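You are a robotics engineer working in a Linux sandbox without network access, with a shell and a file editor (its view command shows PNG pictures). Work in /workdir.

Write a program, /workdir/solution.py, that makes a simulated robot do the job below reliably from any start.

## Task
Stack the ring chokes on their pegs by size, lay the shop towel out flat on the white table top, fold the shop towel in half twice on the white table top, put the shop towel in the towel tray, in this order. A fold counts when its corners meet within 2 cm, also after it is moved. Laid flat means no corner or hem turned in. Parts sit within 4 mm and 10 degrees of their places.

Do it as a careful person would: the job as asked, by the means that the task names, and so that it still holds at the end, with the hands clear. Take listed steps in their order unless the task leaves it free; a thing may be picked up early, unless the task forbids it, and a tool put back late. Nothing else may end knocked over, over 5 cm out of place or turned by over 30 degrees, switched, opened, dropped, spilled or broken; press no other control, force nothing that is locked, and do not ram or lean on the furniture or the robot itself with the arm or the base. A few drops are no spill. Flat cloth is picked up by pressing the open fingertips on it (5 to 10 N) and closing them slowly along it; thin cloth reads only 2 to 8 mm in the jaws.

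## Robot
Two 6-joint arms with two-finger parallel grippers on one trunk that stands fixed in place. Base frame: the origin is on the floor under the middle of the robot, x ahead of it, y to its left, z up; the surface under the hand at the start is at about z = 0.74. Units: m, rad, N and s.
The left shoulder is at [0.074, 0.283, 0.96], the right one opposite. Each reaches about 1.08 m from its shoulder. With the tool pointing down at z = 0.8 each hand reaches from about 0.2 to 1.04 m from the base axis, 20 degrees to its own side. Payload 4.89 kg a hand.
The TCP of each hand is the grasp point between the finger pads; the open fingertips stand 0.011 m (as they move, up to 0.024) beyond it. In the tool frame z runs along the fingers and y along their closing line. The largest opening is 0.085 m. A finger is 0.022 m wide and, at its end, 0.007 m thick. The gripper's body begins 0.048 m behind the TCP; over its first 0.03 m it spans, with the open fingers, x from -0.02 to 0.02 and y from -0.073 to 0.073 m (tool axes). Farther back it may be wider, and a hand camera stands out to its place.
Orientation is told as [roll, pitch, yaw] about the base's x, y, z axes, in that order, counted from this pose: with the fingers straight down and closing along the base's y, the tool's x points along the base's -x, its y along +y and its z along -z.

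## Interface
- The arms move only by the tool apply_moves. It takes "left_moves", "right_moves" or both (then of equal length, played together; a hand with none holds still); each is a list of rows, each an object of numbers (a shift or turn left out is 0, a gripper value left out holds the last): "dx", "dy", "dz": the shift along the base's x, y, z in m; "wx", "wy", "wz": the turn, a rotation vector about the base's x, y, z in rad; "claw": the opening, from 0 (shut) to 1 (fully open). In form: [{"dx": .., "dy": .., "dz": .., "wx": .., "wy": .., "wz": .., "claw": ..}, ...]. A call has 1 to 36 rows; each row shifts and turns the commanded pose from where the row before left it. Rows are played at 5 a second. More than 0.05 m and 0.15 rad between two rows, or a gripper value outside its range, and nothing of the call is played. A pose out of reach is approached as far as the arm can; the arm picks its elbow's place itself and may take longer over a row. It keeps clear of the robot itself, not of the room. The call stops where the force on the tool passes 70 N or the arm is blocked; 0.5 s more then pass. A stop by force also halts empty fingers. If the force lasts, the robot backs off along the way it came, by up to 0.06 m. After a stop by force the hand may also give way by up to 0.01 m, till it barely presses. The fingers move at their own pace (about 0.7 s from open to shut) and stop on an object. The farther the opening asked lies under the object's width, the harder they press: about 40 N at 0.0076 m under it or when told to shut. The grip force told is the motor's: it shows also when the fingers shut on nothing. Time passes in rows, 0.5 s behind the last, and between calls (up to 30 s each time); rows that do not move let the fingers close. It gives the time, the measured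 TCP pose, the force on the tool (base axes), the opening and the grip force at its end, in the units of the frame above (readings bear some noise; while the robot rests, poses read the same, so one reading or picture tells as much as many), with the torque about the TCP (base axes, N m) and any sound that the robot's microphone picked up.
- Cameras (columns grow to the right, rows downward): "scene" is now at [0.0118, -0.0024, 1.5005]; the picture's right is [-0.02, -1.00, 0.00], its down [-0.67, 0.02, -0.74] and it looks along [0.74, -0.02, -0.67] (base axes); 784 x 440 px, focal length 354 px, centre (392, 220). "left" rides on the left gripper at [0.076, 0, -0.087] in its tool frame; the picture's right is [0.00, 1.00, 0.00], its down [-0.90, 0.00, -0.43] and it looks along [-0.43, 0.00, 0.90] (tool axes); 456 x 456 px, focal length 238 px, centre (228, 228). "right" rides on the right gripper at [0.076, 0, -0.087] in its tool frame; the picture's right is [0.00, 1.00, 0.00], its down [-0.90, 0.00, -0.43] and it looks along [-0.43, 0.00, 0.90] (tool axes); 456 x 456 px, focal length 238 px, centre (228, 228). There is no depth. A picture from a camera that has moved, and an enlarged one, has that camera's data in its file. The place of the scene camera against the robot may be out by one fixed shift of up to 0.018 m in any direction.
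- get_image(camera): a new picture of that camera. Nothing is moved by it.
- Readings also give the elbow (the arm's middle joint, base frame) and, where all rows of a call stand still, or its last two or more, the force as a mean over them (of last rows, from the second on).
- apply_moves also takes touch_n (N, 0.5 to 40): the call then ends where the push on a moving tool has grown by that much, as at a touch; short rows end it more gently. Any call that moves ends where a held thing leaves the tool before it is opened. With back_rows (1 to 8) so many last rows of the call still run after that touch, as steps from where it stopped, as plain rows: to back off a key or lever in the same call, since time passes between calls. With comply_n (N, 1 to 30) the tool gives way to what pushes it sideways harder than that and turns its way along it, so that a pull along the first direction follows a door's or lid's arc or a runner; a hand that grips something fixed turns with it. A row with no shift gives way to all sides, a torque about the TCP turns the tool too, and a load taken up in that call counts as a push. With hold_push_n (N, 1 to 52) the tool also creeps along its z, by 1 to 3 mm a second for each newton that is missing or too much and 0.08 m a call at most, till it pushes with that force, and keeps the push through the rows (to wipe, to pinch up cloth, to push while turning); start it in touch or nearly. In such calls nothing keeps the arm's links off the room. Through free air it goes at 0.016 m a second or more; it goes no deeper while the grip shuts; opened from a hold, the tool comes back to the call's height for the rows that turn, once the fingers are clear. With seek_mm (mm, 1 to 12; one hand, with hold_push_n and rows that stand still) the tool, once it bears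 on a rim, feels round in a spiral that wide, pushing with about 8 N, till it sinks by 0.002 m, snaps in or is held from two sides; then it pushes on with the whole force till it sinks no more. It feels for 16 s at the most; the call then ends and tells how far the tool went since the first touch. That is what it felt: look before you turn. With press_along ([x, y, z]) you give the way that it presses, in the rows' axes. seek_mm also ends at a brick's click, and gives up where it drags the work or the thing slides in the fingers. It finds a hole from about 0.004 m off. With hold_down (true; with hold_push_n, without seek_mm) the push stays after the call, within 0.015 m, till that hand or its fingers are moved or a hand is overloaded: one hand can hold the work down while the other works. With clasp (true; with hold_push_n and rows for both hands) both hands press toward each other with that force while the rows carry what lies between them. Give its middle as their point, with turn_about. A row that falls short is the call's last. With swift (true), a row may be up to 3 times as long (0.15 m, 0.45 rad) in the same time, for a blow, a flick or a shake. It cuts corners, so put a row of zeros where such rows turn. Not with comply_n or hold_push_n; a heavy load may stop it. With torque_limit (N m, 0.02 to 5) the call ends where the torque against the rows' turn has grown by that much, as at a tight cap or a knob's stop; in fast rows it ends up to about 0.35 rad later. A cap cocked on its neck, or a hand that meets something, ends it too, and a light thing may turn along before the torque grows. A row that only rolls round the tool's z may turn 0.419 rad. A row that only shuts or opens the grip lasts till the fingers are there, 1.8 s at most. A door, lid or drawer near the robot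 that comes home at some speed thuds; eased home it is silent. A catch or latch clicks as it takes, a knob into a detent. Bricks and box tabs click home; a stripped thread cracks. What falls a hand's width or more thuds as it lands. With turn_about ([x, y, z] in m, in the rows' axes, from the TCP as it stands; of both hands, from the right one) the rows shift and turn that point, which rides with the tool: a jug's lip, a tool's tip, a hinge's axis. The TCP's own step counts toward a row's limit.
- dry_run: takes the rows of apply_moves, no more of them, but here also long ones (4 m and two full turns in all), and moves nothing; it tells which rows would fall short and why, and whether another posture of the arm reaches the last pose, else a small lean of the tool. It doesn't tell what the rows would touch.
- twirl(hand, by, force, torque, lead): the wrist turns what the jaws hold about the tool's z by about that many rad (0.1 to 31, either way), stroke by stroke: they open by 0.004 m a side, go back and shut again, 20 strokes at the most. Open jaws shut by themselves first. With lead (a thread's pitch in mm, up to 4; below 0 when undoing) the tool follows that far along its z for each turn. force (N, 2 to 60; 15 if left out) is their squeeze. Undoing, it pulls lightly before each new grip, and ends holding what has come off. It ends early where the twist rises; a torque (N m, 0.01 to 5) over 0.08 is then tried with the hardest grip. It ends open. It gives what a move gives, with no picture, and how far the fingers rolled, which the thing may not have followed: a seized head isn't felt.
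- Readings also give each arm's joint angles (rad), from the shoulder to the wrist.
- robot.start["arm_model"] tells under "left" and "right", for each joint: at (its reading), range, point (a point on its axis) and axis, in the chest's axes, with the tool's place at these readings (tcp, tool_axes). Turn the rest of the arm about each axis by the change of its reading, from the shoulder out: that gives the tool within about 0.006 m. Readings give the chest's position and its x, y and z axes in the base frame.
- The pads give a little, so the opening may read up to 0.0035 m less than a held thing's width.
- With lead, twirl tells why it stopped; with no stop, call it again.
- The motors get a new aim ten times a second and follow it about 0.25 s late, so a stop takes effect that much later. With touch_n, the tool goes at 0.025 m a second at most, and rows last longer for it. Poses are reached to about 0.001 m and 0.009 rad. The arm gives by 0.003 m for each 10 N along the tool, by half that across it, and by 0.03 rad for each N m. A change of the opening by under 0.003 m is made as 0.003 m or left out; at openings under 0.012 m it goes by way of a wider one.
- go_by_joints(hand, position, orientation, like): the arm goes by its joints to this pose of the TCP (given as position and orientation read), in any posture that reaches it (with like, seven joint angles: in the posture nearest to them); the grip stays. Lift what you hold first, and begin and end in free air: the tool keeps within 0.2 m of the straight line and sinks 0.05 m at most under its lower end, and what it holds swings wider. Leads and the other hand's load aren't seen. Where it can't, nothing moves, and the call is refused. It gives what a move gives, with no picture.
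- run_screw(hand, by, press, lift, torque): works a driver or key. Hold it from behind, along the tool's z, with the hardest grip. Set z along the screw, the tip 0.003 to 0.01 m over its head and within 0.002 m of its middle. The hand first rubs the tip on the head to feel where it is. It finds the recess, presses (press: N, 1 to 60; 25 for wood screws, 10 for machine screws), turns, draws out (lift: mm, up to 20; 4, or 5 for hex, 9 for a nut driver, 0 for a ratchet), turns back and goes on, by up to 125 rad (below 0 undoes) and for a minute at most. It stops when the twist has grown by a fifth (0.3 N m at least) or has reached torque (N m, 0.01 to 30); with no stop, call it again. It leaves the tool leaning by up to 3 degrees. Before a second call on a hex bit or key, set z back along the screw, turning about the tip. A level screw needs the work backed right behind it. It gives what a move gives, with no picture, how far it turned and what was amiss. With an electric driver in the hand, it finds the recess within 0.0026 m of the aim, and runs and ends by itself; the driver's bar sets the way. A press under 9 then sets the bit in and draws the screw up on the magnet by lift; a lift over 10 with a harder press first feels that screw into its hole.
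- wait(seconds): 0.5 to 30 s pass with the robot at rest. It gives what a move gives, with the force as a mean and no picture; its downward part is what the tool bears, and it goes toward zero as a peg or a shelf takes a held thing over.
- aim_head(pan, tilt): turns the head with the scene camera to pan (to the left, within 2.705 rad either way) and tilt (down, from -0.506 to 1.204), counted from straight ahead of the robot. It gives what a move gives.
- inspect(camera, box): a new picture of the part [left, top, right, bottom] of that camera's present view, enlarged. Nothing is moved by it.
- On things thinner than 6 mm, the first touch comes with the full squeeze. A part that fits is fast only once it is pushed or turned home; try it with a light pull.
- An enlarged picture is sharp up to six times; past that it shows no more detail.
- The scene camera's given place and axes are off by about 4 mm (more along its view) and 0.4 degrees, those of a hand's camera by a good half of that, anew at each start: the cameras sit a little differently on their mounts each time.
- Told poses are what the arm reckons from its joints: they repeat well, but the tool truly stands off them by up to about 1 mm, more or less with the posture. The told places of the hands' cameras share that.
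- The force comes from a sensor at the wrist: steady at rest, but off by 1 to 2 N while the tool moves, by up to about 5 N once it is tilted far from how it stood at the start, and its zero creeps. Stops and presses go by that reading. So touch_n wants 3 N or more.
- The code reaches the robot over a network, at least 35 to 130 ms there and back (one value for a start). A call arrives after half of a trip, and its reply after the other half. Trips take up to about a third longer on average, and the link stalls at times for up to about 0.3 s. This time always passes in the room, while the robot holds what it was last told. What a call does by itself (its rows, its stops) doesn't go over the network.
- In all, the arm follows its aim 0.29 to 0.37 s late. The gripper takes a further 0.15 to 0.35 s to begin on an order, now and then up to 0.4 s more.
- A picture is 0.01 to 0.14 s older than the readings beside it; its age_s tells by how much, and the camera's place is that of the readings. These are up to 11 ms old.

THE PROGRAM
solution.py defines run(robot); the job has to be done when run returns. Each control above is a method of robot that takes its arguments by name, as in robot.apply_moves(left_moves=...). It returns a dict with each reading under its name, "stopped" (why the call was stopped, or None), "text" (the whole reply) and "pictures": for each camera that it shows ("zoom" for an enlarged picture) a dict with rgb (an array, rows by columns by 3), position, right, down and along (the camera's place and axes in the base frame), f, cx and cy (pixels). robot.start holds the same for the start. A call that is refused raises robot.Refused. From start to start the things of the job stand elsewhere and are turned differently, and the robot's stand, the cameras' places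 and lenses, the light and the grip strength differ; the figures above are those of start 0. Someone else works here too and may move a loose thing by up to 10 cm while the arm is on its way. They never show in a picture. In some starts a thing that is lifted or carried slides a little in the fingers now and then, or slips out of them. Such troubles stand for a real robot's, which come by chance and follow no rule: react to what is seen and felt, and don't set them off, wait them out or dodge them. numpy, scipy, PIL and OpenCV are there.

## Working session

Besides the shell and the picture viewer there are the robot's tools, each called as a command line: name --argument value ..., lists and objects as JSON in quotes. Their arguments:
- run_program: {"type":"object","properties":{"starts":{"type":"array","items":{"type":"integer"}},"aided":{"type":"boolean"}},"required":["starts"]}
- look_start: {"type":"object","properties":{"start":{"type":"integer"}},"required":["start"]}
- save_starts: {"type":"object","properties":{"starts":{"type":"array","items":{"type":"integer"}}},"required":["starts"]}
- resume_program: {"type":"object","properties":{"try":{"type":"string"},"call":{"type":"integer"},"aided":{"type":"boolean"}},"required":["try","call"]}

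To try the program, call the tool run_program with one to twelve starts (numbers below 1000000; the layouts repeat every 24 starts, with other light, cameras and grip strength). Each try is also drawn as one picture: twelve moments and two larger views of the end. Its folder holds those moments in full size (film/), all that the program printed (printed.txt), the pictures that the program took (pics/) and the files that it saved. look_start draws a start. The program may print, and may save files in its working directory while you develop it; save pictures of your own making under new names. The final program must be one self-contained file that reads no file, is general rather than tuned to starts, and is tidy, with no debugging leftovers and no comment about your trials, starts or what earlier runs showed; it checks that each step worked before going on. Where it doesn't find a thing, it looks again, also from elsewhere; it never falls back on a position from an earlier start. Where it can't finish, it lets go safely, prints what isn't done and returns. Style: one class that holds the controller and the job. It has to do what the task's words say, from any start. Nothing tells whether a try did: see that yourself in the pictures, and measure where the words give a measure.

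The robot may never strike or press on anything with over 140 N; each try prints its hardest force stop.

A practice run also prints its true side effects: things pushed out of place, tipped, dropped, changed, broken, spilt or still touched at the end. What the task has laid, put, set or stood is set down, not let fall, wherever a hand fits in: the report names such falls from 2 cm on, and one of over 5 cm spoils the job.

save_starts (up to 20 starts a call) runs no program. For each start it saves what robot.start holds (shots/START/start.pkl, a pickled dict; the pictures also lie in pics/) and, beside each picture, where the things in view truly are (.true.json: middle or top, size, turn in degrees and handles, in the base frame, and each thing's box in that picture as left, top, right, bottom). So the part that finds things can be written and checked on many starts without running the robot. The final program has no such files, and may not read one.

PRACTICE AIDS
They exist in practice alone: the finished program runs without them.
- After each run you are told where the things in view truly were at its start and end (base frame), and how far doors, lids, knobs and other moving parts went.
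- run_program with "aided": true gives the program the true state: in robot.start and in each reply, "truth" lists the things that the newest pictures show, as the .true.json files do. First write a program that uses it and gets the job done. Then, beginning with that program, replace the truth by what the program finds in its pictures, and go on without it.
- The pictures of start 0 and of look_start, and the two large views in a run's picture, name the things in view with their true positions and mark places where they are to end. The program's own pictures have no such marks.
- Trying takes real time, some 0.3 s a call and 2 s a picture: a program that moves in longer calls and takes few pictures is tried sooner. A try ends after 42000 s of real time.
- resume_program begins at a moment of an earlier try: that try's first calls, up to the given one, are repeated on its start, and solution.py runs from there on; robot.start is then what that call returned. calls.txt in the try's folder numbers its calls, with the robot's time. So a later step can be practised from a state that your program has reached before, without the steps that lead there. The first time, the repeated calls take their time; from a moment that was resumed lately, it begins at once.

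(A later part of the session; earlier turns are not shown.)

```bash
cd /workdir; cat dev/p_head.py dev/p_core.py
```

```text
"""Stack the ring chokes on their pegs, lay the shop towel flat, fold it twice, put it in the tray.

A pose is (x, y, z, yaw, lean_x, lean_y): the TCP, the turn about the vertical, and the lean of
the fingers away from straight down, as a horizontal vector whose length is the angle.
Pictures are read by colour relative to the white table top, which cancels shadows and casts.
"""
from types import SimpleNamespace

import cv2
import numpy as np
from scipy import ndimage, optimize
from scipy.spatial.transform import Rotation

STEPS = ("stack the ring chokes", "lay the shop towel flat", "fold it twice", "put it in the towel tray")
HANDS = ("left", "right")
ROW_KEYS = ("dx", "dy", "dz", "wx", "wy", "wz")
SIDE = {"left": 1, "right": -1}
PARK = {"left": (0.50, 0.42, 1.02), "right": (0.46, -0.55, 1.02)}
DOWN = [0, 0, -1]
AHEAD = np.array([1.0, 0.0])
FULL_OPENING = 0.085
TIP = 0.024                                    # shut fingertips beyond the TCP
FINGER = 0.007                                 # a fingertip's thickness
PAD_GIVE = 0.0013                              # how far the hand goes on before a light touch is felt
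TABLE_HEIGHT = 0.74                            # first guess; it is measured by touch
BOARD_THICKNESS = 0.018
CHOKE_NAMES = ("small", "medium", "large")
CHOKE_RADIUS = (0.0173, 0.0222, 0.0274)
CHOKE_HEIGHT = (0.013, 0.016, 0.018)
TOWEL_LENGTH, TOWEL_WIDTH = 0.459, 0.351
LAYER = 0.002                                  # the cloth's thickness as it lies
TRAY_HEIGHT = 0.035
# Where the left hand looks at the chokes from: (shift from their middle, height, yaw).
CALIBRATION_VIEWS = (((0, 0.12), 0.18, -1.5), ((0, -0.2), 0.24, -1.5), ((-0.1, -0.22), 0.24, 0), ((-0.06, 0.2), 0.2, 0),
                     ((0, 0.12), 0.18, 1.5), ((0, -0.15), 0.24, 1.5), ((0, 0), 0.12, 1.5))
# By the number of layers: how far a hem is slid past the table's edge, and what it reads in the jaws.
OVERHANG = {1: 0.020, 2: 0.023, 4: 0.026}
HEM_READING = {1: (0.0003, 0.0028), 2: (0.0018, 0.0045), 4: (0.0028, 0.009)}
BITE = 0.018                                   # cloth between the pads
HOVER = 0.021                                  # the fingertips' height as they let go of a hem
SPRING = {1: 0.0085, 2: 0.0125}                # how far the cloth then springs on as it straightens
MARGIN = 0.020                                 # along a hem, from the corner to the pads' middle
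HEM_LEAN = 0.95
HEM_OPENING = 0.05
# Trailing hanging cloth onto a surface: (part of the way, part of the height).
TRAIL = ((0.015, 1.01), (0.14, 0.93), (0.26, 0.85), (0.57, 0.56), (0.86, 0.2), (0.965, 0.045), (1, 0))
# Carrying a hem over a fold: (part of the way, height over the fold's radius, lean). It comes down
# early and ends with a pull, for slack cloth would land wherever its slack takes it.
ARCH = ((0.01, 0.03, 0.9), (0.23, 0.51, 0.45), (0.445, 0.865, 0), (0.585, 0.735, 0), (0.725, 0.49, 0),
        (0.865, 0.185, 0), (0.93, 0, 0), (0.965, 0, 0), (1, 0, 0))


def unit(v):
    return np.asarray(v, float) / np.linalg.norm(v)


def heading(angle):
    return np.array([np.cos(angle), np.sin(angle)])


def bearing(v):
    return np.arctan2(v[1], v[0])


def left_of(v):
    return np.array([-v[1], v[0]])


def turned(v, angle):
    return np.cos(angle) * np.asarray(v) + np.sin(angle) * left_of(v)


def gap(a, b):
    return float(np.linalg.norm(np.subtract(a, b)))


def nearest(points, point):
    return points[np.linalg.norm(points - point, axis=1).argmin()]


def disc(radius):
    size = 2 * int(round(radius)) + 1
    return cv2.getStructuringElement(cv2.MORPH_ELLIPSE, (size, size))


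def morph(mask, operation, radius):
    return cv2.morphologyEx(mask.astype(np.uint8), operation, disc(radius)) > 0


def blobs(mask, least=1):
    """The connected parts of a mask with at least so many cells, largest first."""
    labels, _ = ndimage.label(mask)
    sizes = np.bincount(labels.ravel())[1:]
    return [labels == i + 1 for i in np.argsort(-sizes) if sizes[i] >= least]


def turn_of(pose):
    return Rotation.from_rotvec([pose[5], -pose[4], 0]) * Rotation.from_rotvec([0, 0, pose[3]])


def finger_axis(pose):
    return turn_of(pose).apply([0, 0, -1])


def tip_length(opening):
    """How far the fingertips stand beyond the TCP at an opening."""
    return TIP - 0.057 + np.sqrt(0.057 ** 2 - (opening / 2 - 0.0065) ** 2)


def pose_at(point, yaw, lean=(0, 0), beyond=TIP):
    """The pose that puts the spot `beyond` the TCP at a point."""
    pose = np.r_[point, yaw, lean].astype(float)
    pose[:3] -= beyond * finger_axis(pose)
    return pose


def project(pic, points):
    local = (np.asarray(points) - pic.position) @ pic.axes.T
    return pic.centre + pic.f * local[..., :2] / np.maximum(local[..., 2:], 1e-3)


def rays(pic, pixels):
    local = (np.asarray(pixels, float) - pic.centre) / pic.f
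    return local @ pic.axes[:2] + pic.axes[2]


def on_level(pic, pixels, z):
    """Where the rays through some pixels meet the height z."""
    ray = rays(pic, pixels)
    return pic.position + ray * (z - pic.position[2]) / np.minimum(ray[..., 2:], -1e-3)


def read(image, pixels):
    """An image's values at a 2-D array of pixels; NaN outside of it."""
    return cv2.remap(image.astype(np.float32), (pixels - 0.5).astype(np.float32), None,
                     cv2.INTER_LINEAR, borderValue=(np.nan,) * 4)


def top_view(pic, middle, half, z, cell):
    """A picture's colours redrawn on a level grid, whose first index runs along x."""
    counts = np.round(np.broadcast_to(half, 2) / cell).astype(int)
    steps = [np.arange(-n, n + 1) * cell for n in counts]
    xy = np.stack(np.meshgrid(*steps, indexing="ij"), -1) + np.asarray(middle)[:2]
    colours = read(pic.colours, project(pic, np.dstack([xy, np.full(xy.shape[:2], z)])))
    return SimpleNamespace(xy=xy, cell=cell, colours=colours)


def cell_values(view, grid, points):
    """The values of a top view's grid at some points."""
    index = (np.asarray(points)[..., :2] - view.xy[0, 0]) / view.cell
    return ndimage.map_coordinates(grid.astype(float), np.moveaxis(np.atleast_2d(index), -1, 0),
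                                   order=1, mode="nearest")


def is_table(colours, tolerance=0.06):
    return (np.hypot(colours[..., 0], colours[..., 1]) < tolerance) & (colours[..., 2] > -0.95)


def is_copper(colours):
    return (colours[..., 0] > 0.33) & (colours[..., 1] > 0.22)


def is_wood(colours):
    red, yellow = colours[..., 0], colours[..., 1]
    return (yellow > 0.14) & (red > 0.3 * yellow) & (red < 1.05 * yellow) & (red < 0.33)


def is_red(colours):
    return (colours[..., 0] > 0.33) & (colours[..., 1] < 0.3 * colours[..., 0])


def is_blue(colours):
    return (colours[..., 0] < -0.11) & (colours[..., 1] < -0.11)


def cloth_mask(view):
    """The cells of a top view that show the towel: red squares, pale stripes and a pale hem."""
    red, yellow = view.colours[..., 0], view.colours[..., 1]
    squares = morph(is_red(view.colours), cv2.MORPH_OPEN, 0.002 / view.cell)
    parts = blobs(morph(squares, cv2.MORPH_CLOSE, 0.009 / view.cell), 0.004 / view.cell ** 2)
    if not parts:
        return squares & False
    tinted = (red > 0.07) & (yellow < 0.07) & morph(parts[0], cv2.MORPH_DILATE, 0.012 / view.cell)
    cloth = morph(morph(parts[0] | tinted, cv2.MORPH_CLOSE, 0.002 / view.cell), cv2.MORPH_OPEN, 0.002 / view.cell)
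    return ndimage.binary_fill_holes(blobs(cloth)[0])


def outline_of(view, mask):
    """A mask's outline, anticlockwise, as points one millimetre apart."""
    contour = max(cv2.findContours(mask.astype(np.uint8), cv2.RETR_EXTERNAL, cv2.CHAIN_APPROX_NONE)[0], key=len)
    points = ndimage.gaussian_filter1d(view.xy[contour[:, 0, 1], contour[:, 0, 0]], 1, axis=0, mode="wrap")
    if cv2.contourArea(points.astype(np.float32), oriented=True) < 0:
        points = points[::-1]
    points = np.vstack([points, points[0]])
    run = np.r_[0, np.cumsum(np.linalg.norm(np.diff(points, axis=0), axis=1))]
    return np.transpose([np.interp(np.arange(0, run[-1], 0.001), run, part) for part in points.T])


def stretch(outline, index, first, last):
    """The part of an outline from `first` to `last` metres past one of its points."""
    return outline.take(index + np.linspace(first * 1000, last * 1000, 20).round().astype(int), axis=0, mode="wrap")


def direction(points):
    """The way that a run of points takes."""
    way = np.linalg.svd(points - points.mean(axis=0))[2][0]
    return way * np.sign(way @ (points[-1] - points[0]))


def missing_tip(outline, index):
    """How far a corner falls short of where its two sides would meet."""
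    sides = [stretch(outline, index, 0.025 * way, 0.085 * way) for way in (-1, 1)]
    normals = np.array([left_of(direction(side)) for side in sides])
    if abs(np.linalg.det(normals)) < 0.7:
        return np.inf
    tip = np.linalg.solve(normals, [normal @ side.mean(axis=0) for normal, side in zip(normals, sides)])
    inside = cv2.pointPolygonTest(outline.astype(np.float32), tuple(map(float, tip)), True)
    return max(0.0, -inside)


class Job:
    def __init__(self, robot):
        self.robot = robot
        self.now = robot.start
        self.table_z = TABLE_HEIGHT
        self.table = None                      # (near, right) and (far, left) corner of the top
        self.mount = {camera: np.zeros(6) for camera in HANDS + ("scene",)}
        self.white = {}
        self.scene = robot.start["pictures"]["scene"]
        self.hand_view = {hand: self.camera_in_tool(hand) for hand in HANDS}
        self.overview = None
        self.pegs = None
        self.board = None
        self.tray = None
        self.edge = self.felt_edge = None      # the table's near edge, as seen and as felt
        self.towel_spot = None
        self.hem_end = 0                       # in the second fold the hems lie left (0) or right (1)

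    # ---------------------------------------------------------------- moving

    def pose(self, hand):
        turn = Rotation.from_euler("xyz", self.now[f"{hand}_orientation"])
        axis = turn.apply([0, 0, -1])
        lean = axis[:2] * np.arccos(np.clip(-axis[2], -1, 1)) / max(np.hypot(*axis[:2]), 1e-9)
        yaw = (turn_of(np.r_[0, 0, 0, 0, lean]).inv() * turn).as_rotvec()[2]
        return np.r_[self.now[f"{hand}_position"], yaw, lean]

    def tip(self, hand):
        return self.pose(hand)[:3] + TIP * finger_axis(self.pose(hand))

    def opening(self, hand):
        return self.now[f"{hand}_gripper_width"]

    def force(self, hand):
        return np.array(self.now[f"{hand}_force"])

    def play(self, rows, **options):
        """Play rows for one or both hands; returns why they were stopped, or None."""
        for first in range(0, max(map(len, rows.values())), 36):
            calls = {f"{hand}_moves": part[first:first + 36] for hand, part in rows.items()}
            self.now = self.robot.apply_moves(**calls, **options)
            if self.now["stopped"]:
                return self.now["stopped"]
        return None

    def move(self, paths, step=0.048, opening=None, gradually=False, rest=1, **options):
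        """Lead the hands together through their poses; returns why they were stopped, or None."""
        legs = {hand: np.vstack([self.pose(hand), path]) for hand, path in paths.items()}
        spans = np.array([np.diff(leg, axis=0) for leg in legs.values()])
        turns = np.abs(spans[..., 3]) + np.linalg.norm(spans[..., 4:], axis=-1)
        needed = np.maximum(np.linalg.norm(spans[..., :3], axis=-1) / step, turns / 0.145)
        marks = np.r_[0, np.cumsum(np.maximum(np.ceil(needed.max(axis=0)), 1))]
        rows = {}
        for hand, leg in legs.items():
            poses = np.array([np.interp(np.arange(marks[-1] + 1), marks, part) for part in leg.T]).T
            shifts = [np.r_[b[:3] - a[:3], (turn_of(b) * turn_of(a).inv()).as_rotvec()]
                      for a, b in zip(poses, poses[1:])] + [np.zeros(6)] * rest
            rows[hand] = [dict(zip(ROW_KEYS, map(float, shift))) for shift in shifts]
            if opening is not None:
                widths = np.linspace(self.opening(hand), opening, len(poses) if gradually else 2)[1:]
                for row, width in zip(rows[hand], widths):
                    row["claw"] = float(np.clip(width / FULL_OPENING, 0, 1))
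        return self.play(rows, **options)

    def follow(self, paths, **options):
        """Like move, but it goes on where the robot reports that cloth has left a hand."""
        hand = next(iter(paths))
        for _ in range(4):
            leg = np.vstack([self.pose(hand), paths[hand]])
            stopped = self.move(paths, **options)
            if "left the tool" not in (stopped or ""):
                break
            leg = (leg - self.pose(hand)) * (1, 1, 1, 0.1, 0, 0)
            away = np.linalg.norm(leg, axis=1)
            done = (away[:-1] + away[1:] - np.linalg.norm(np.diff(leg, axis=0), axis=1)).argmin()
            paths = {name: path[done:] for name, path in paths.items()}
        return stopped

    def grip(self, hands, opening):
        return self.play({hand: [{"claw": min(1.0, opening / FULL_OPENING)}] for hand in hands})

    def shifted(self, hand, shift):
        return self.pose(hand) + np.r_[shift, 0, 0, 0]

    def settle_at(self, hand, pose):
        """Bring the hand exactly to a pose that it is already close to."""
        for _ in range(3):
            if gap(self.pose(hand)[:3], pose[:3]) < 0.0004:
                break
            self.move({hand: [pose]})

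    def spare_reach(self, hand, pose):
        """How much farther the arm could stretch at a pose; below zero it is out of reach."""
        model = self.robot.start["arm_model"][hand]
        points, normal = np.array(model["point"]), unit(model["axis"][1])
        links = np.diff(points[[1, 3, 4]], axis=0)
        arm = np.linalg.norm(links - np.outer(links @ normal, normal), axis=1).sum()
        sideways = (points[5] - points[0]) @ normal
        axis = finger_axis(pose)
        wrist = pose[:3] - (points[5][2] - model["tcp"][2]) * axis
        wrist = wrist - self.robot.start["chest position"] - points[0]
        plane = bearing(wrist) - np.arcsin(sideways / np.hypot(*wrist[:2]))
        normal = np.r_[left_of(heading(plane)), 0]
        wrist = wrist - sideways * normal - gap(points[6][:2], points[5][:2]) * unit(np.cross(axis, normal))
        return arm - 0.003 - np.linalg.norm(wrist)

    def outward(self, hand, point):
        return unit(np.asarray(point)[:2] - self.robot.start["arm_model"][hand]["point"][0][:2])

    def within_reach(self, hand, pose, direction=None):
        """The pose, leaned about the fingertips just enough to be reached; None if it can't be."""
        pose = np.asarray(pose, float)
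        tip = pose[:3] + TIP * finger_axis(pose)
        direction = self.outward(hand, tip) if direction is None else direction
        for angle in np.arange(0, 0.9, 0.03):
            leaned = pose_at(tip, pose[3], pose[4:] + angle * direction)
            if self.spare_reach(hand, leaned) > 0:
                return leaned
        return None

    def travel(self, goals, opening=None, height=0.10):
        """Go to poses by way of a safe height of the fingertips over the table."""
        paths = {}
        for hand, goal in goals.items():
            ends = np.array([self.pose(hand), goal], float)
            ends[:, 2] = np.maximum(ends[:, 2], self.table_z + height + TIP)
            ends = [self.within_reach(hand, end) for end in ends]
            if any(end is None for end in ends):
                raise RuntimeError(f"{np.round(goal[:3], 2)} is out of the {hand} hand's reach")
            paths[hand] = ends + [goal]
        return self.move(paths, opening=opening)

    def park(self, hands=HANDS):
        away = {hand: np.r_[PARK[hand], self.pose(hand)[3], 0, 0]
                for hand in hands if gap(self.pose(hand)[:3], PARK[hand]) > 0.02}
        if away:
            self.travel(away)

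    # ---------------------------------------------------------------- looking

    def camera_in_tool(self, hand):
        told = self.robot.start["pictures"][hand]
        back = Rotation.from_euler("xyz", self.robot.start[f"{hand}_orientation"]).inv()
        return SimpleNamespace(
            position=back.apply(told["position"] - np.array(self.robot.start[f"{hand}_position"])),
            axes=back.apply([told["right"], told["down"], told["along"]]),
            f=told["f"], centre=np.array([told["cx"], told["cy"]]), shape=told["rgb"].shape)

    @staticmethod
    def mounted(told, mount):
        """A picture's camera, corrected by a shift and a turn in its own axes."""
        axes = np.array([told["right"], told["down"], told["along"]])
        return SimpleNamespace(position=told["position"] + mount[:3] @ axes,
                               axes=Rotation.from_rotvec(mount[3:]).as_matrix() @ axes,
                               f=told["f"], centre=np.array([told["cx"], told["cy"]]), told=told)

    def develop(self, camera, told):
        """A picture with its corrected camera and its (red, yellow, light) relative to the table."""
        pic = self.mounted(told, self.mount[camera])
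        logs = np.log(told["rgb"].astype(np.float32) + 4)
        colours = np.dstack([logs[..., 0] - logs[..., 1], logs[..., 1] - logs[..., 2], logs.max(axis=2)])
        colours = cv2.GaussianBlur(colours, (0, 0), 1.0)
        pixels = np.stack(np.meshgrid(*(np.arange(0, n, 3) for n in colours.shape[1::-1])), -1)
        spots = on_level(pic, pixels, self.table_z)[..., :2]
        low, high = self.table if self.table is not None else ((0.6, -0.5), (1.1, 0.5))
        seen = colours[::3, ::3][((spots > low) & (spots < high)).all(axis=-1)]
        white = self.white.get(camera, np.array([0.1, 0.1, 4.7]))
        near = np.hypot(*(seen[:, :2] - white[:2]).T) < (0.05 if camera in self.white else 0.2)
        seen = seen[near & (seen[:, 2] > white[2] - 0.6)]
        if len(seen) > 1000:
            counts, reds, yellows = np.histogram2d(seen[:, 0], seen[:, 1], bins=24)
            i, j = np.unravel_index(ndimage.gaussian_filter(counts, 1).argmax(), counts.shape)
            white = np.median(seen[np.hypot(seen[:, 0] - reds[i], seen[:, 1] - yellows[j]) < 0.04], axis=0)
            self.white[camera] = white
        pic.colours = colours - white.astype(np.float32)
        return pic

    def look(self, camera, points):
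        """An enlarged picture of the part of a camera's view that holds some points."""
        if camera == "scene":
            lens, shape = self.mounted(self.scene, self.mount[camera]), self.scene["rgb"].shape
        else:
            fixed, pose = self.hand_view[camera], self.pose(camera)
            lens = SimpleNamespace(position=pose[:3] + turn_of(pose).apply(fixed.position), f=fixed.f,
                                   axes=turn_of(pose).apply(fixed.axes), centre=fixed.centre)
            shape = fixed.shape
        pixels, size = project(lens, points), np.array(shape[1::-1])
        span = size * np.clip((np.ptp(pixels, axis=0) / size).max(), 1 / 6, 1)
        corner = np.clip((pixels.min(axis=0) + pixels.max(axis=0) - span) / 2, 0, size - span)
        reply = self.robot.inspect(camera=camera, box=[int(v) for v in np.r_[corner, corner + span]])
        return self.develop(camera, reply["pictures"]["zoom"])

    def look_around(self, camera, middle, half, z=None):
        corners = np.asarray(middle)[:2] + half * np.array([[1, 1], [1, -1], [-1, 1], [-1, -1]])
        return self.look(camera, np.c_[corners, np.full(4, self.table_z if z is None else z)])

    def find_table(self, pic):
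        view = top_view(pic, (0.9, 0), (0.6, 1.1), self.table_z, 0.004)
        towel = morph(is_red(view.colours), cv2.MORPH_DILATE, 3)
        parts = blobs(morph(is_table(view.colours, 0.035) | towel, cv2.MORPH_OPEN, 4), 5000)
        if not parts:
            return None
        top = morph(parts[0], cv2.MORPH_CLOSE, 8)
        bounds = []
        for axis in (0, 1):
            values = np.ma.array(view.xy[..., axis], mask=~top)
            bounds.append([np.percentile(values.min(axis=axis).compressed(), 35),
                           np.percentile(values.max(axis=axis).compressed(), 65)])
        return np.array(bounds).T

    def face_table(self):
        """Turn the head to the table and find the edges of its top."""
        self.park()
        for pan in (0.0, -0.4, 0.4):
            self.now = self.robot.aim_head(pan=pan, tilt=0.75)
            self.now = self.robot.wait(seconds=0.5)
            self.scene = self.robot.get_image(camera="scene")["pictures"]["scene"]
            self.table = self.find_table(self.develop("scene", self.scene))
            if self.table is not None:
                return
        raise RuntimeError("the white table top was not found")

    def survey(self):
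        """With the hands out of the way, a top view of the whole table."""
        self.park()
        middle, half = self.table.mean(axis=0), np.ptp(self.table, axis=0) / 2
        pic = self.look_around("scene", middle, half)
        self.overview = self.table_view(pic, middle, half, self.table_z + 0.008, 0.002)
        return pic

    def table_view(self, pic, middle, half, z, cell):
        """A top view in which all that lies beyond the table's edges is blank."""
        view = top_view(pic, middle, half, z, cell)
        below = on_level(pic, project(pic, np.dstack([view.xy, np.full(view.xy.shape[:2], z)])), self.table_z)
        inside = (below[..., :2] > self.table[0] + 0.004) & (below[..., :2] < self.table[1] - 0.004)
        view.colours[~inside.all(axis=-1)] = np.nan
        return view

    def free_spot(self, hand, near, radius):
        """The bare spot of the table nearest to a point that the hand reaches with ease."""
        view = self.overview
        room = ndimage.distance_transform_edt(np.pad(is_table(view.colours), 1))[1:-1, 1:-1] * view.cell
        spots, room = view.xy[::4, ::4].reshape(-1, 2), room[::4, ::4].ravel()
        cost = np.linalg.norm(spots - near[:2], axis=1) + 30 * np.maximum(radius - room, 0)
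        for spot in spots[np.argsort(cost)]:
            beside_pegs = self.pegs and min(gap(spot, peg.xy) for peg in self.pegs) < 0.11
            if not beside_pegs and self.spare_reach(hand, np.r_[spot, self.table_z + 0.15, 0, 0, 0]) > 0.02:
                return spot
        raise RuntimeError("there is no free spot on the table")

    def feel_table(self, near):
        spot = self.free_spot("left", near, 0.06)
        self.travel({"left": pose_at(np.r_[spot, self.table_z + 0.03], 0)}, opening=0.02)
        if not self.move({"left": [self.shifted("left", (0, 0, -0.06))]}, step=0.004, touch_n=4):
            raise RuntimeError("the table was not felt where it was seen")
        self.table_z = self.pose("left")[2] - tip_length(self.opening("left")) + 0.0003
```

```bash
cd /workdir; cat dev/p_rings.py dev/p_main.py
```

```text
    # ---------------------------------------------------------------- finding chokes and pegs

    @staticmethod
    def choke_outline(pic, centre, size):
        """The pixels of the outer outline of a level choke."""
        tube = CHOKE_HEIGHT[size] / 2
        out = np.c_[heading(np.linspace(0, 2 * np.pi, 48, endpoint=False)).T, np.zeros(48)]
        core = centre + (CHOKE_RADIUS[size] - tube) * out
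        sight = core - pic.position
        slope = np.arctan2((sight * out).sum(axis=1), -sight[:, 2])
        return project(pic, core + tube * (np.cos(slope)[:, None] * out + np.outer(np.sin(slope), [0, 0, 1])))

    def fit_choke(self, pic, centre, size, search=0.006):
        """Shift a level choke till its outline lies on the edge of its colour in a picture."""
        centre = np.array(centre, float)
        scale = pic.f / ((centre - pic.position) @ pic.axes[2])
        tinted = morph(pic.colours[..., 0] + pic.colours[..., 1] > 0.34, cv2.MORPH_CLOSE, max(1, 0.0012 * scale))
        for reach in np.maximum((search, search / 2, 0.002), 2.5 / scale):
            outline = self.choke_outline(pic, centre, size)
            normals = (np.roll(outline, 1, axis=0) - np.roll(outline, -1, axis=0))[:, ::-1] * (1, -1)
            normals /= np.linalg.norm(normals, axis=1, keepdims=True)
            normals *= np.sign((normals[0] * (outline[0] - outline.mean(axis=0))).sum())
            steps = np.linspace(-reach, reach, 25) * scale
            profile = read(tinted, outline[:, None] + normals[:, None] * steps[:, None])
            profile = np.maximum.accumulate(profile[:, ::-1], axis=1)
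            good = (profile[:, 0] < 0.2) & (profile[:, -1] > 0.8)
            if good.sum() < 10:
                return SimpleNamespace(centre=centre, size=size, quality=0.0)
            offsets = (profile[good].mean(axis=1) - 0.5) * 2 * reach
            slopes = [((self.choke_outline(pic, centre + 1e-4 * axis, size) - outline) * normals).sum(axis=1)
                      for axis in np.eye(3)[:2]]
            design = np.c_[np.transpose(slopes)[good] / (1e-4 * scale), np.ones(good.sum())]
            weights = np.ones(len(offsets))
            for _ in range(5):
                change = np.linalg.lstsq(np.vstack([design * weights[:, None], np.eye(3) * 0.3]),
                                         np.r_[offsets * weights, 0, 0, 0], rcond=None)[0]
                weights = 1 / np.hypot(1, (offsets - design @ change) / 0.0005)
            centre[:2] += change[:2]
        fitting = np.abs(offsets - design @ change) < max(0.0008, 0.7 / scale)
        return SimpleNamespace(centre=centre, size=size, swell=change[2],
                               quality=fitting.sum() / len(outline) * (abs(change[2]) < 0.0022))

    def find_chokes(self, pic, view):
        """The chokes that lie loose in a top view. One that is partly hidden has a low quality."""
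        copper = morph(morph(is_copper(view.colours), cv2.MORPH_CLOSE, 0.003 / view.cell),
                       cv2.MORPH_OPEN, 0.002 / view.cell)
        depth = ndimage.distance_transform_edt(ndimage.binary_fill_holes(copper)) * view.cell
        chokes = []
        while depth.max() > 0.0055:
            spot = view.xy[np.unravel_index(ndimage.gaussian_filter(depth, 1).argmax(), depth.shape)]
            fits = [self.fit_choke(pic, np.r_[spot, self.table_z + height / 2], size)
                    for size, height in enumerate(CHOKE_HEIGHT)]
            choke = max(fits, key=lambda fit: fit.quality)
            if choke.quality < 0.3:
                choke.centre[:2] = spot
            depth[np.linalg.norm(view.xy - spot, axis=-1) < CHOKE_RADIUS[choke.size] + 0.008] = 0
            if not self.on_peg(pic, choke.centre):
                chokes.append(choke)
        return chokes

    def on_peg(self, pic, point):
        """Whether a point of a picture is in line with one of the pegs."""
        heights = np.linspace(self.table_z + BOARD_THICKNESS, self.table_z + 0.075, 12)
        line = on_level(pic, project(pic, point), heights[:, None])[:, :2]
        return any(np.linalg.norm(line - peg.xy, axis=1).min() < CHOKE_RADIUS[size]
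                   for size, peg in enumerate(self.pegs or []))

    def calibrate(self, scene_pic):
        """Correct the places of the head's and the left hand's camera from their pictures of the same chokes."""
        chokes = [choke for choke in self.find_chokes(scene_pic, self.overview) if choke.quality > 0.4]
        if len(chokes) < 3:
            return
        spots = np.array([choke.centre for choke in chokes])
        middle = spots[:, :2].mean(axis=0)
        pics = [scene_pic]
        for shift, height, yaw in CALIBRATION_VIEWS:
            goal = self.within_reach("left", np.r_[middle + shift, self.table_z + height, yaw, 0, 0])
            self.travel({"left": goal}, opening=FULL_OPENING)
            pics.append(self.look("left", spots))
        sightings = []
        for number, pic in enumerate(pics):
            view = self.table_view(pic, middle, 0.3, self.table_z + 0.008, 0.0015)
            for found in self.find_chokes(pic, view):
                index = np.linalg.norm(spots - found.centre, axis=1).argmin()
                if found.quality > 0.6 and found.size == chokes[index].size and gap(found.centre, spots[index]) < 0.04:
                    sightings.append((number, project(pic, found.centre), index))
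        # Unknown are the mounts of both cameras, the arm's small error in each view and the chokes' places.
        spread = np.repeat((0.009, 0.006, 0.002, 0.004, 0.0005, 0.05), (3, 3, 3, 3, 3 * len(CALIBRATION_VIEWS), 2 * len(spots)))

        def misfit(scaled):
            scene, left, arm, shifts = np.split(scaled * spread, (6, 12, -2 * len(spots)))
            mounts = [scene] + [left + np.r_[error, 0, 0, 0] for error in arm.reshape(-1, 3)]
            lenses = [self.mounted(pic.told, mount) for pic, mount in zip(pics, mounts)]
            places = spots[:, :2] + shifts.reshape(-1, 2)
            errors = [on_level(lenses[number], pixel, spots[index, 2])[:2] - places[index] for number, pixel, index in sightings]
            return np.r_[scaled, np.ravel(errors) / 0.00045]

        solved = optimize.least_squares(misfit, np.zeros(len(spread)), loss="soft_l1").x * spread
        self.mount.update(scene=solved[:6], left=solved[6:12])
        print("calibrated", len(sightings), np.bincount([s[0] for s in sightings]), np.round(solved[:12] * 1000, 1))  # DEV

    def find_board(self, pic):
        """The peg board's middle and rough pegs, from the tips that stand out against the table."""
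        view = self.table_view(pic, self.table.mean(axis=0), np.ptp(self.table, axis=0) / 2,
                               self.table_z + BOARD_THICKNESS, 0.001)
        parts = blobs(morph(is_wood(view.colours), cv2.MORPH_CLOSE, 2), 8000)
        if not parts:
            return None
        wood = ndimage.binary_fill_holes(parts[0])
        body = morph(wood, cv2.MORPH_OPEN, 18)
        corners = cv2.boxPoints(cv2.minAreaRect(view.xy[body].astype(np.float32))).astype(float)
        along = unit(max(corners[1] - corners[0], corners[2] - corners[1], key=np.linalg.norm))
        across = left_of(along) * np.sign(left_of(along) @ (corners[0] - pic.position[:2]))
        middle = corners.mean(axis=0)
        tips = wood & ((view.xy - middle) @ across > ((corners - middle) @ across).max() + 0.002)
        sight = middle - pic.position[:2]
        middle = middle + across * BOARD_THICKNESS / 2 * (sight @ across) / (pic.position[2] - self.table_z)
        pegs = []
        for tip in blobs(tips, 15)[:3]:
            sight = unit(view.xy[tip].mean(axis=0) - pic.position[:2])
            xy = pic.position[:2] + sight * ((middle - pic.position[:2]) @ across) / (sight @ across)
            pegs.append(SimpleNamespace(xy=xy, radius=np.ptp(view.xy[tip] @ left_of(sight)) / 2, count=0))
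        if len(pegs) < 3:
            return None
        half = np.abs((corners - middle) @ np.transpose([across, left_of(across)])).mean(axis=0)
        return SimpleNamespace(middle=middle, across=across, half=half), sorted(pegs, key=lambda peg: peg.radius)

    def sight_peg(self, pic, peg):
        """A peg's tip against the table: the upright plane it stands in, its radius and its top."""
        sight, cell = unit(peg.xy - pic.position[:2]), 0.00025
        sides, heights = np.arange(-140, 141) * cell, self.table_z + np.arange(120, 420) * cell
        points = np.zeros((len(heights), len(sides), 3))
        points[..., :2], points[..., 2] = peg.xy + np.outer(sides, left_of(sight)), heights[:, None]
        colours = read(pic.colours, project(pic, points))
        wood, bare = colours[..., 1] > 0.16, is_table(colours, 0.1)
        runs, _ = ndimage.label(wood, [[0, 0, 0], [1, 1, 1], [0, 0, 0]])
        slices = np.array([(heights[row.start], sides[run].mean(), (run.stop - run.start) * cell / 2)
                           for row, run in ndimage.find_objects(runs)
                           if 8 < run.stop - run.start < 110 and 12 <= run.start and run.stop < len(sides) - 12
                           and bare[row, run.start - 12:run.start - 8].all() and bare[row, run.stop + 8:run.stop + 12].all()
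                           and abs(sides[run].mean()) < 0.02 and not is_copper(colours[row, run]).all()])
        if len(slices) < 24:
            return None
        slices = slices[np.abs(slices[:, 1] - np.median(slices[:, 1])) < 0.002]
        end = slices[:, 0].max(initial=0)
        slices = slices[slices[:, 0] > end - 0.025]
        if len(slices) < 24:
            return None
        radius = np.percentile(slices[:, 2], 70)
        side = np.median(slices[np.abs(slices[:, 2] - radius) < 0.001, 1])
        if not bare[np.abs(heights - end - 0.003).argmin(), np.abs(sides - side).argmin()]:
            return None
        xy = peg.xy + side * left_of(sight)
        top = end - radius * (pic.position[2] - end) / gap(xy, pic.position[:2])
        return SimpleNamespace(normal=left_of(sight), xy=xy, radius=radius, top=top)

    def find_pegs(self):
        """Find the board from afar, then each peg from several sides; the thinnest comes first."""
        found = self.find_board(self.survey())
        if found:
            found = self.find_board(self.look_around("scene", found[0].middle, 0.16)) or found
        for y in np.linspace(self.table[1, 1] - 0.2, self.table[0, 1] + 0.2, 4):
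            if not found:
                hand = "left" if y > -0.1 else "right"
                self.park()
                self.travel({hand: pose_at((self.table[0, 0] + 0.1, y, self.table_z + 0.2), 0, (0.4, 0))})
                found = self.find_board(self.look_around(hand, (self.table[:, 0].mean(), y), 0.3))
        if not found:
            raise RuntimeError("the peg board was not found")
        self.park(["right"])
        self.board, pegs = found
        for peg in pegs:
            self.measure_peg(peg)
        self.pegs = sorted(pegs, key=lambda peg: peg.radius)

    def measure_peg(self, peg):
        pics = []
        for angle in (0.6, 0.0, -0.6, -0.3, 0.3, 0.8, -0.8):
            yaw = bearing(self.board.across) + angle
            pose = np.r_[peg.xy - 0.075 * heading(yaw), self.table_z + 0.14, yaw, 0.6 * heading(yaw)]
            self.travel({"left": pose}, opening=FULL_OPENING)
            pics.append(self.look_around("left", peg.xy, 0.05, self.table_z + 0.05))
            if len(pics) >= 3 and self.place_peg(peg, pics):
                return
        raise RuntimeError("the pegs could not be measured")

    def place_peg(self, peg, pics):
        for _ in range(2):
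            seen = [sighting for sighting in (self.sight_peg(pic, peg) for pic in pics) if sighting]
            normals = np.array([sighting.normal for sighting in seen])
            if len(seen) < 3 or np.linalg.svd(normals)[1].min() < 0.4:
                return False
            offsets = np.array([sighting.normal @ sighting.xy for sighting in seen])
            peg.xy = np.linalg.lstsq(normals, offsets, rcond=None)[0]
            peg.radius = np.median([sighting.radius for sighting in seen])
            peg.top = np.median([sighting.top for sighting in seen])
        return np.median(np.abs(normals @ peg.xy - offsets)) < 0.001

    # ---------------------------------------------------------------- stacking

    def room_for_fingers(self, choke, yaw, others, from_cloth):
        """The least gap between the hand, open around a choke, and what stands near it."""
        def spots(widths, depths):
            return np.array([choke.centre[:2] + side * width * left_of(heading(yaw)) + depth * heading(yaw)
                             for side in (-1, 1) for width in widths for depth in depths])

        tips = spots(CHOKE_RADIUS[choke.size] + np.array([0.002, 0.009, 0.017]), (-0.011, 0, 0.011))
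        body = np.vstack([spots((0, 0.035, 0.073), (-0.02, 0.02)), spots((0.02,), (-0.06, -0.09))])
        over_board = (tips - self.board.middle) @ np.transpose([self.board.across, left_of(self.board.across)])
        gaps = [(np.abs(over_board) - self.board.half).max(axis=1).min(),
                cell_values(self.overview, from_cloth, tips).min()]
        gaps += [np.linalg.norm(tips - other.centre[:2], axis=1).min() - CHOKE_RADIUS[other.size] for other in others]
        gaps += [np.linalg.norm(body - peg.xy, axis=1).min() - (CHOKE_RADIUS[size] if peg.count else peg.radius)
                 for size, peg in enumerate(self.pegs)]
        return min(gaps)

    def grasp_pose(self, centre, size, yaw):
        """The pose whose pads shut on a choke's middle, leaned about the closing line if it is far."""
        beyond = tip_length(2 * CHOKE_RADIUS[size]) - CHOKE_HEIGHT[size] / 2 + 0.0015
        away = heading(yaw) * np.sign(heading(yaw) @ self.outward("left", centre))
        for angle in np.arange(0, 0.8, 0.04):
            pose = pose_at(centre, yaw, angle * away, beyond - 0.011 * np.tan(angle))
            if self.spare_reach("left", pose + (0, 0, 0.03, 0, 0, 0)) > 0.002:
                return pose
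        return None

    def plan_grasp(self, choke, others):
        """The best way to take a choke, with the room that it leaves the fingers."""
        from_cloth = ndimage.distance_transform_edt(~cloth_mask(self.overview)) * self.overview.cell - 0.004
        plans = []
        for yaw in np.radians(np.arange(-120, 121, 10)):
            pose = self.grasp_pose(choke.centre, choke.size, yaw)
            if pose is not None:
                room = self.room_for_fingers(choke, yaw, others, from_cloth)
                cost = 0.02 * np.hypot(*pose[4:]) + 0.0005 * abs(yaw - np.pi / 2) - min(room, 0.012)
                plans.append(SimpleNamespace(choke=choke, pose=pose, room=room, cost=cost))
        return min(plans, key=lambda plan: plan.cost, default=None)

    def pick_choke(self, plan):
        """Look at a choke from close by and take it; returns its middle in the hand's axes, or None."""
        size, centre = plan.choke.size, plan.choke.centre
        width = 2 * CHOKE_RADIUS[size]
        self.travel({"left": self.within_reach("left", plan.pose + (0, 0, 0.085, 0, 0, 0))},
                    opening=width + np.clip(2 * plan.room + 0.004, 0.008, 0.016), height=0.085)
        seen = self.fit_choke(self.look_around("left", centre, 0.05), centre, size, search=0.008)
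        print("  hover", np.round((seen.centre - centre) * 1000, 1), round(seen.quality, 2), self.vs_truth(seen.centre))  # DEV
        if seen.quality < 0.35:
            return None
        pose = plan.pose + np.r_[seen.centre - centre, 0, 0, 0]
        self.move({"left": [pose + (0, 0, 0.028, 0, 0, 0)]})
        self.settle_at("left", pose + (0, 0, 0.028, 0, 0, 0))
        self.move({"left": [pose]}, step=0.005, touch_n=5)
        if self.pose("left")[2] > pose[2] + 0.003:
            print("  blocked", self.pose("left") - pose)  # DEV
            return None
        self.grip(["left"], 0)
        pose = self.pose("left")
        print("  width", self.opening("left"), self.now["left_grasp_force"], np.round((pose - plan.pose)[:3] * 1000, 1))  # DEV
        if abs(self.opening("left") - width) > 0.004:
            self.grip(["left"], width + 0.012)
            return None
        return turn_of(pose).inv().apply(seen.centre - pose[:3]) * (1, 0, 1)

    def holds_choke(self, size):
        return abs(self.opening("left") - 2 * CHOKE_RADIUS[size]) < 0.005

    @staticmethod
    def carrying(grasp, held, centre, yaw):
        """The pose with another yaw that has a held choke level at some place."""
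        pose = np.r_[centre, yaw, Rotation.from_rotvec([0, 0, yaw - grasp[3]]).apply(np.r_[grasp[4:], 0])[:2]]
        pose[:3] -= turn_of(pose).apply(held)
        return pose

    def set_choke_down(self, size, grasp, held):
        """Put a held choke on a free spot of the table, to be taken anew."""
        spot = self.free_spot("left", self.board.middle - 0.16 * self.board.across, 0.06)
        self.travel({"left": self.carrying(grasp, held, np.r_[spot, self.table_z + 0.04], grasp[3])})
        self.move({"left": [self.shifted("left", (0, 0, -0.05))]}, step=0.005, touch_n=4)
        self.grip(["left"], 2 * CHOKE_RADIUS[size] + 0.014)

    def thread_choke(self, size, over, held):
        """Lower a held choke from over its peg onto the stack; tells whether it came to rest there."""
        peg, height, off_hand = self.pegs[size], CHOKE_HEIGHT[size], turn_of(over).apply(held)[2]
        seat = self.table_z + BOARD_THICKNESS + (peg.count + 0.5) * height - off_hand
        for attempt in range(3):
            if attempt:
                self.play({"left": [{}, {}]}, hold_push_n=6, seek_mm=4, press_along=DOWN)
                print("  seek", self.now["text"].split(chr(10))[0][:250], self.now["stopped"], self.pose("left")[2] - seat)  # DEV
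            if self.pose("left")[2] > seat + 0.001:
                self.move({"left": [self.shifted("left", (0, 0, seat - 0.004 - self.pose("left")[2]))]},
                          step=0.005, touch_n=4)
            print("  thread", np.round((self.pose("left")[2] - seat) * 1000, 1), self.force("left"), np.round((self.pose("left") - over)[:2] * 1000, 1))  # DEV
            if not self.holds_choke(size):
                return False
            z = self.pose("left")[2]
            if z < seat + 0.003 or attempt and z + off_hand < peg.top - 0.003:
                peg.xy = peg.xy + np.clip((self.pose("left") - over)[:2] / 2, -0.001, 0.001)
                peg.count += 1 + max(0, round((z - seat) / height))
                return True
        return False

    def stack_choke(self, plan):
        """Take one choke to its peg; tells whether it is on."""
        size, peg = plan.choke.size, self.pegs[plan.choke.size]
        held = self.pick_choke(plan)
        if held is None:
            return False
        grasp = self.pose("left")
        clear = max(other.top for other in self.pegs) + CHOKE_HEIGHT[size] / 2 + 0.008
        yaws = bearing(self.board.across) + np.array([-1, 1]) * np.pi / 2
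        yaw = min(yaws, key=lambda yaw: abs(yaw - grasp[3]))
        before = np.r_[peg.xy - 0.11 * self.board.across, clear]
        self.travel({"left": self.carrying(grasp, held, before, yaw)}, height=0.08)
        if not self.holds_choke(size):
            print("  LOST")  # DEV
            return False
        over = self.carrying(grasp, held, np.r_[peg.xy, clear], yaw)
        if self.spare_reach("left", over) < 0 or np.hypot(*grasp[4:]) > 0.35:
            self.set_choke_down(size, grasp, held)
            return False
        self.move({"left": [over, over - (0, 0, clear - peg.top - CHOKE_HEIGHT[size] / 2 - 0.004, 0, 0, 0)]}, rest=2)
        self.settle_at("left", np.r_[over[:2], self.pose("left")[2], over[3:]])
        threaded = self.thread_choke(size, over, held)
        if threaded:
            self.grip(["left"], 2 * CHOKE_RADIUS[size] + 0.012)
        self.move({"left": [np.r_[self.pose("left")[:2], over[2:]]]})
        if not threaded and self.holds_choke(size):
            self.set_choke_down(size, grasp, held)
        return threaded

    def slide(self, spot, shift, above=0.0):
        """Press shut fingertips on what lies at a spot, if it is so high, and slide it along."""
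        yaw = (bearing(shift) + np.pi) % np.pi - np.pi / 2
        poses = {hand: self.within_reach(hand, pose_at(np.r_[spot, self.table_z + 0.04], yaw)) for hand in HANDS}
        hand = min(HANDS, key=lambda hand: np.inf if poses[hand] is None else np.hypot(*poses[hand][4:]))
        self.park([other for other in HANDS if other != hand])
        self.travel({hand: poses[hand]}, opening=0)
        self.move({hand: [self.shifted(hand, (0, 0, -0.045))]}, step=0.004, touch_n=4)
        if self.tip(hand)[2] > self.table_z + above - 0.002:
            self.move({hand: [self.shifted(hand, np.r_[shift, 0])]}, step=0.006, hold_push_n=4, press_along=DOWN)

    def free_choke(self, choke):
        """Draw the towel off a choke that it crowds, or slide a hemmed-in choke into the open."""
        view, spot = self.overview, choke.centre[:2]
        distance = np.linalg.norm(view.xy - spot, axis=-1)
        cloth = cloth_mask(view)
        print("free", spot)  # DEV
        if (cloth & (distance < CHOKE_RADIUS[choke.size] + 0.015)).any():
            depth = ndimage.distance_transform_edt(cloth) * (distance < 0.065)
            on_cloth = view.xy[np.unravel_index(depth.argmax(), depth.shape)]
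            self.slide(on_cloth, 0.06 * unit(on_cloth - spot))
            return
        own = (distance < CHOKE_RADIUS[choke.size] + 0.012) & morph(is_copper(view.colours), cv2.MORPH_DILATE, 3)
        room = ndimage.distance_transform_edt(morph(is_table(view.colours, 0.1) | own, cv2.MORPH_CLOSE, 2))
        way = max(heading(np.arange(0, 2 * np.pi, np.pi / 8)).T,
                  key=lambda way: cell_values(view, room, spot + np.outer((0.015, 0.03, 0.05), way)).sum())
        self.slide(spot, 0.05 * way, above=0.008)

    def loose_chokes(self):
        """The chokes off the pegs, as the head sees them or else a hand that looks behind the stacks."""
        chokes = self.find_chokes(self.survey(), self.overview)
        if chokes:
            return chokes
        behind = self.board.middle + 0.08 * self.board.across
        self.travel({"left": self.within_reach("left", np.r_[behind, self.table_z + 0.2, 0, 0, 0])},
                    opening=FULL_OPENING)
        pic = self.look_around("left", behind, 0.16)
        return self.find_chokes(pic, self.table_view(pic, behind, 0.16, self.table_z + 0.008, 0.002))

    def stack_chokes(self):
        """Stack loose chokes till no more are seen; tells whether none went missing on the way.

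        Those that the stacks would hide go first.
        """
        known = 0
        for _ in range(16):
            chokes, stacked = self.loose_chokes(), sum(peg.count for peg in self.pegs)
            known = max(known, stacked + sum(choke.quality > 0.4 for choke in chokes))
            print("survey", [(c.size, round(c.quality, 2), self.vs_truth(c.centre)) for c in chokes])  # DEV
            if not chokes:
                return 0 < known == stacked
            while chokes:
                plans = [self.plan_grasp(choke, [other for other in chokes if other is not choke])
                         for choke in chokes if choke.quality > 0.4]
                plans = [plan for plan in plans if plan and plan.room > 0]
                if not plans:
                    self.free_choke(chokes[0])
                    break
                plan = min(plans, key=lambda plan: plan.cost - 0.05 * plan.pose[:2] @ self.board.across)
                chokes = [choke for choke in chokes if choke is not plan.choke]
                print("choke", plan.choke.size, np.round(plan.pose, 3), round(plan.room, 3), self.now["t"])  # DEV
                if not self.stack_choke(plan):
                    break
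        raise RuntimeError("not all ring chokes are on their pegs")


    # ---------------------------------------------------------------- the job

    def release(self):
        """Lower what the hands may hold till it touches, let go of it and draw the hands back."""
        holding = [hand for hand in HANDS if self.opening(hand) > 0.0003 and self.now[f"{hand}_grasp_force"] > 5]
        if holding:
            self.travel({hand: self.reaching(hand, pose_at(np.r_[np.maximum(self.tip(hand)[:2], self.table[0] + 0.1), self.table_z + 0.1],
                                                           self.pose(hand)[3])) for hand in holding})
            self.move({hand: [self.shifted(hand, (0, 0, -0.1))] for hand in holding}, step=0.005, touch_n=4)
            for hand in holding:
                self.grip([hand], self.opening(hand) + 0.015)
        self.park()

    def prepare(self):
        """Find the table, feel its height, correct the cameras and find the pegs."""
        self.face_table()
        self.survey()
        self.feel_table(self.table[0] + (0.13, 0.7 * np.ptp(self.table[:, 1])))
        self.calibrate(self.survey())
        table = self.find_table(self.develop("scene", self.scene))
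        self.table = self.table if table is None else table
        self.find_pegs()

    def work(self):
        done = dict.fromkeys(STEPS, False)
        stacked, flat, folded, in_tray = STEPS
        try:
            self.prepare()
            done[stacked] = self.stack_chokes()
            self.mark("RINGS")  # DEV
            self.see_workplace()
            self.feel_edge()
            for _ in range(3):
                self.lay_flat()
                done[flat] = True
                self.mark("FLAT")  # DEV
                done[folded] = self.fold_once() and self.fold_again()
                if done[folded]:
                    self.mark("FOLDED")  # DEV
                    done[in_tray] = self.put_in_tray()
                    break
        except (RuntimeError, self.robot.Refused) as trouble:
            print(f"Stopped, as {trouble}.")
            try:
                self.release()
            except (RuntimeError, self.robot.Refused) as trouble:
                print(f"The hands could not be drawn back, as {trouble}.")
        undone = [step for step in STEPS if not done[step]]
        print(f"Not done: {'; '.join(undone)}." if undone else "The job is done.")


def run(robot):
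    Job(robot).work()
```

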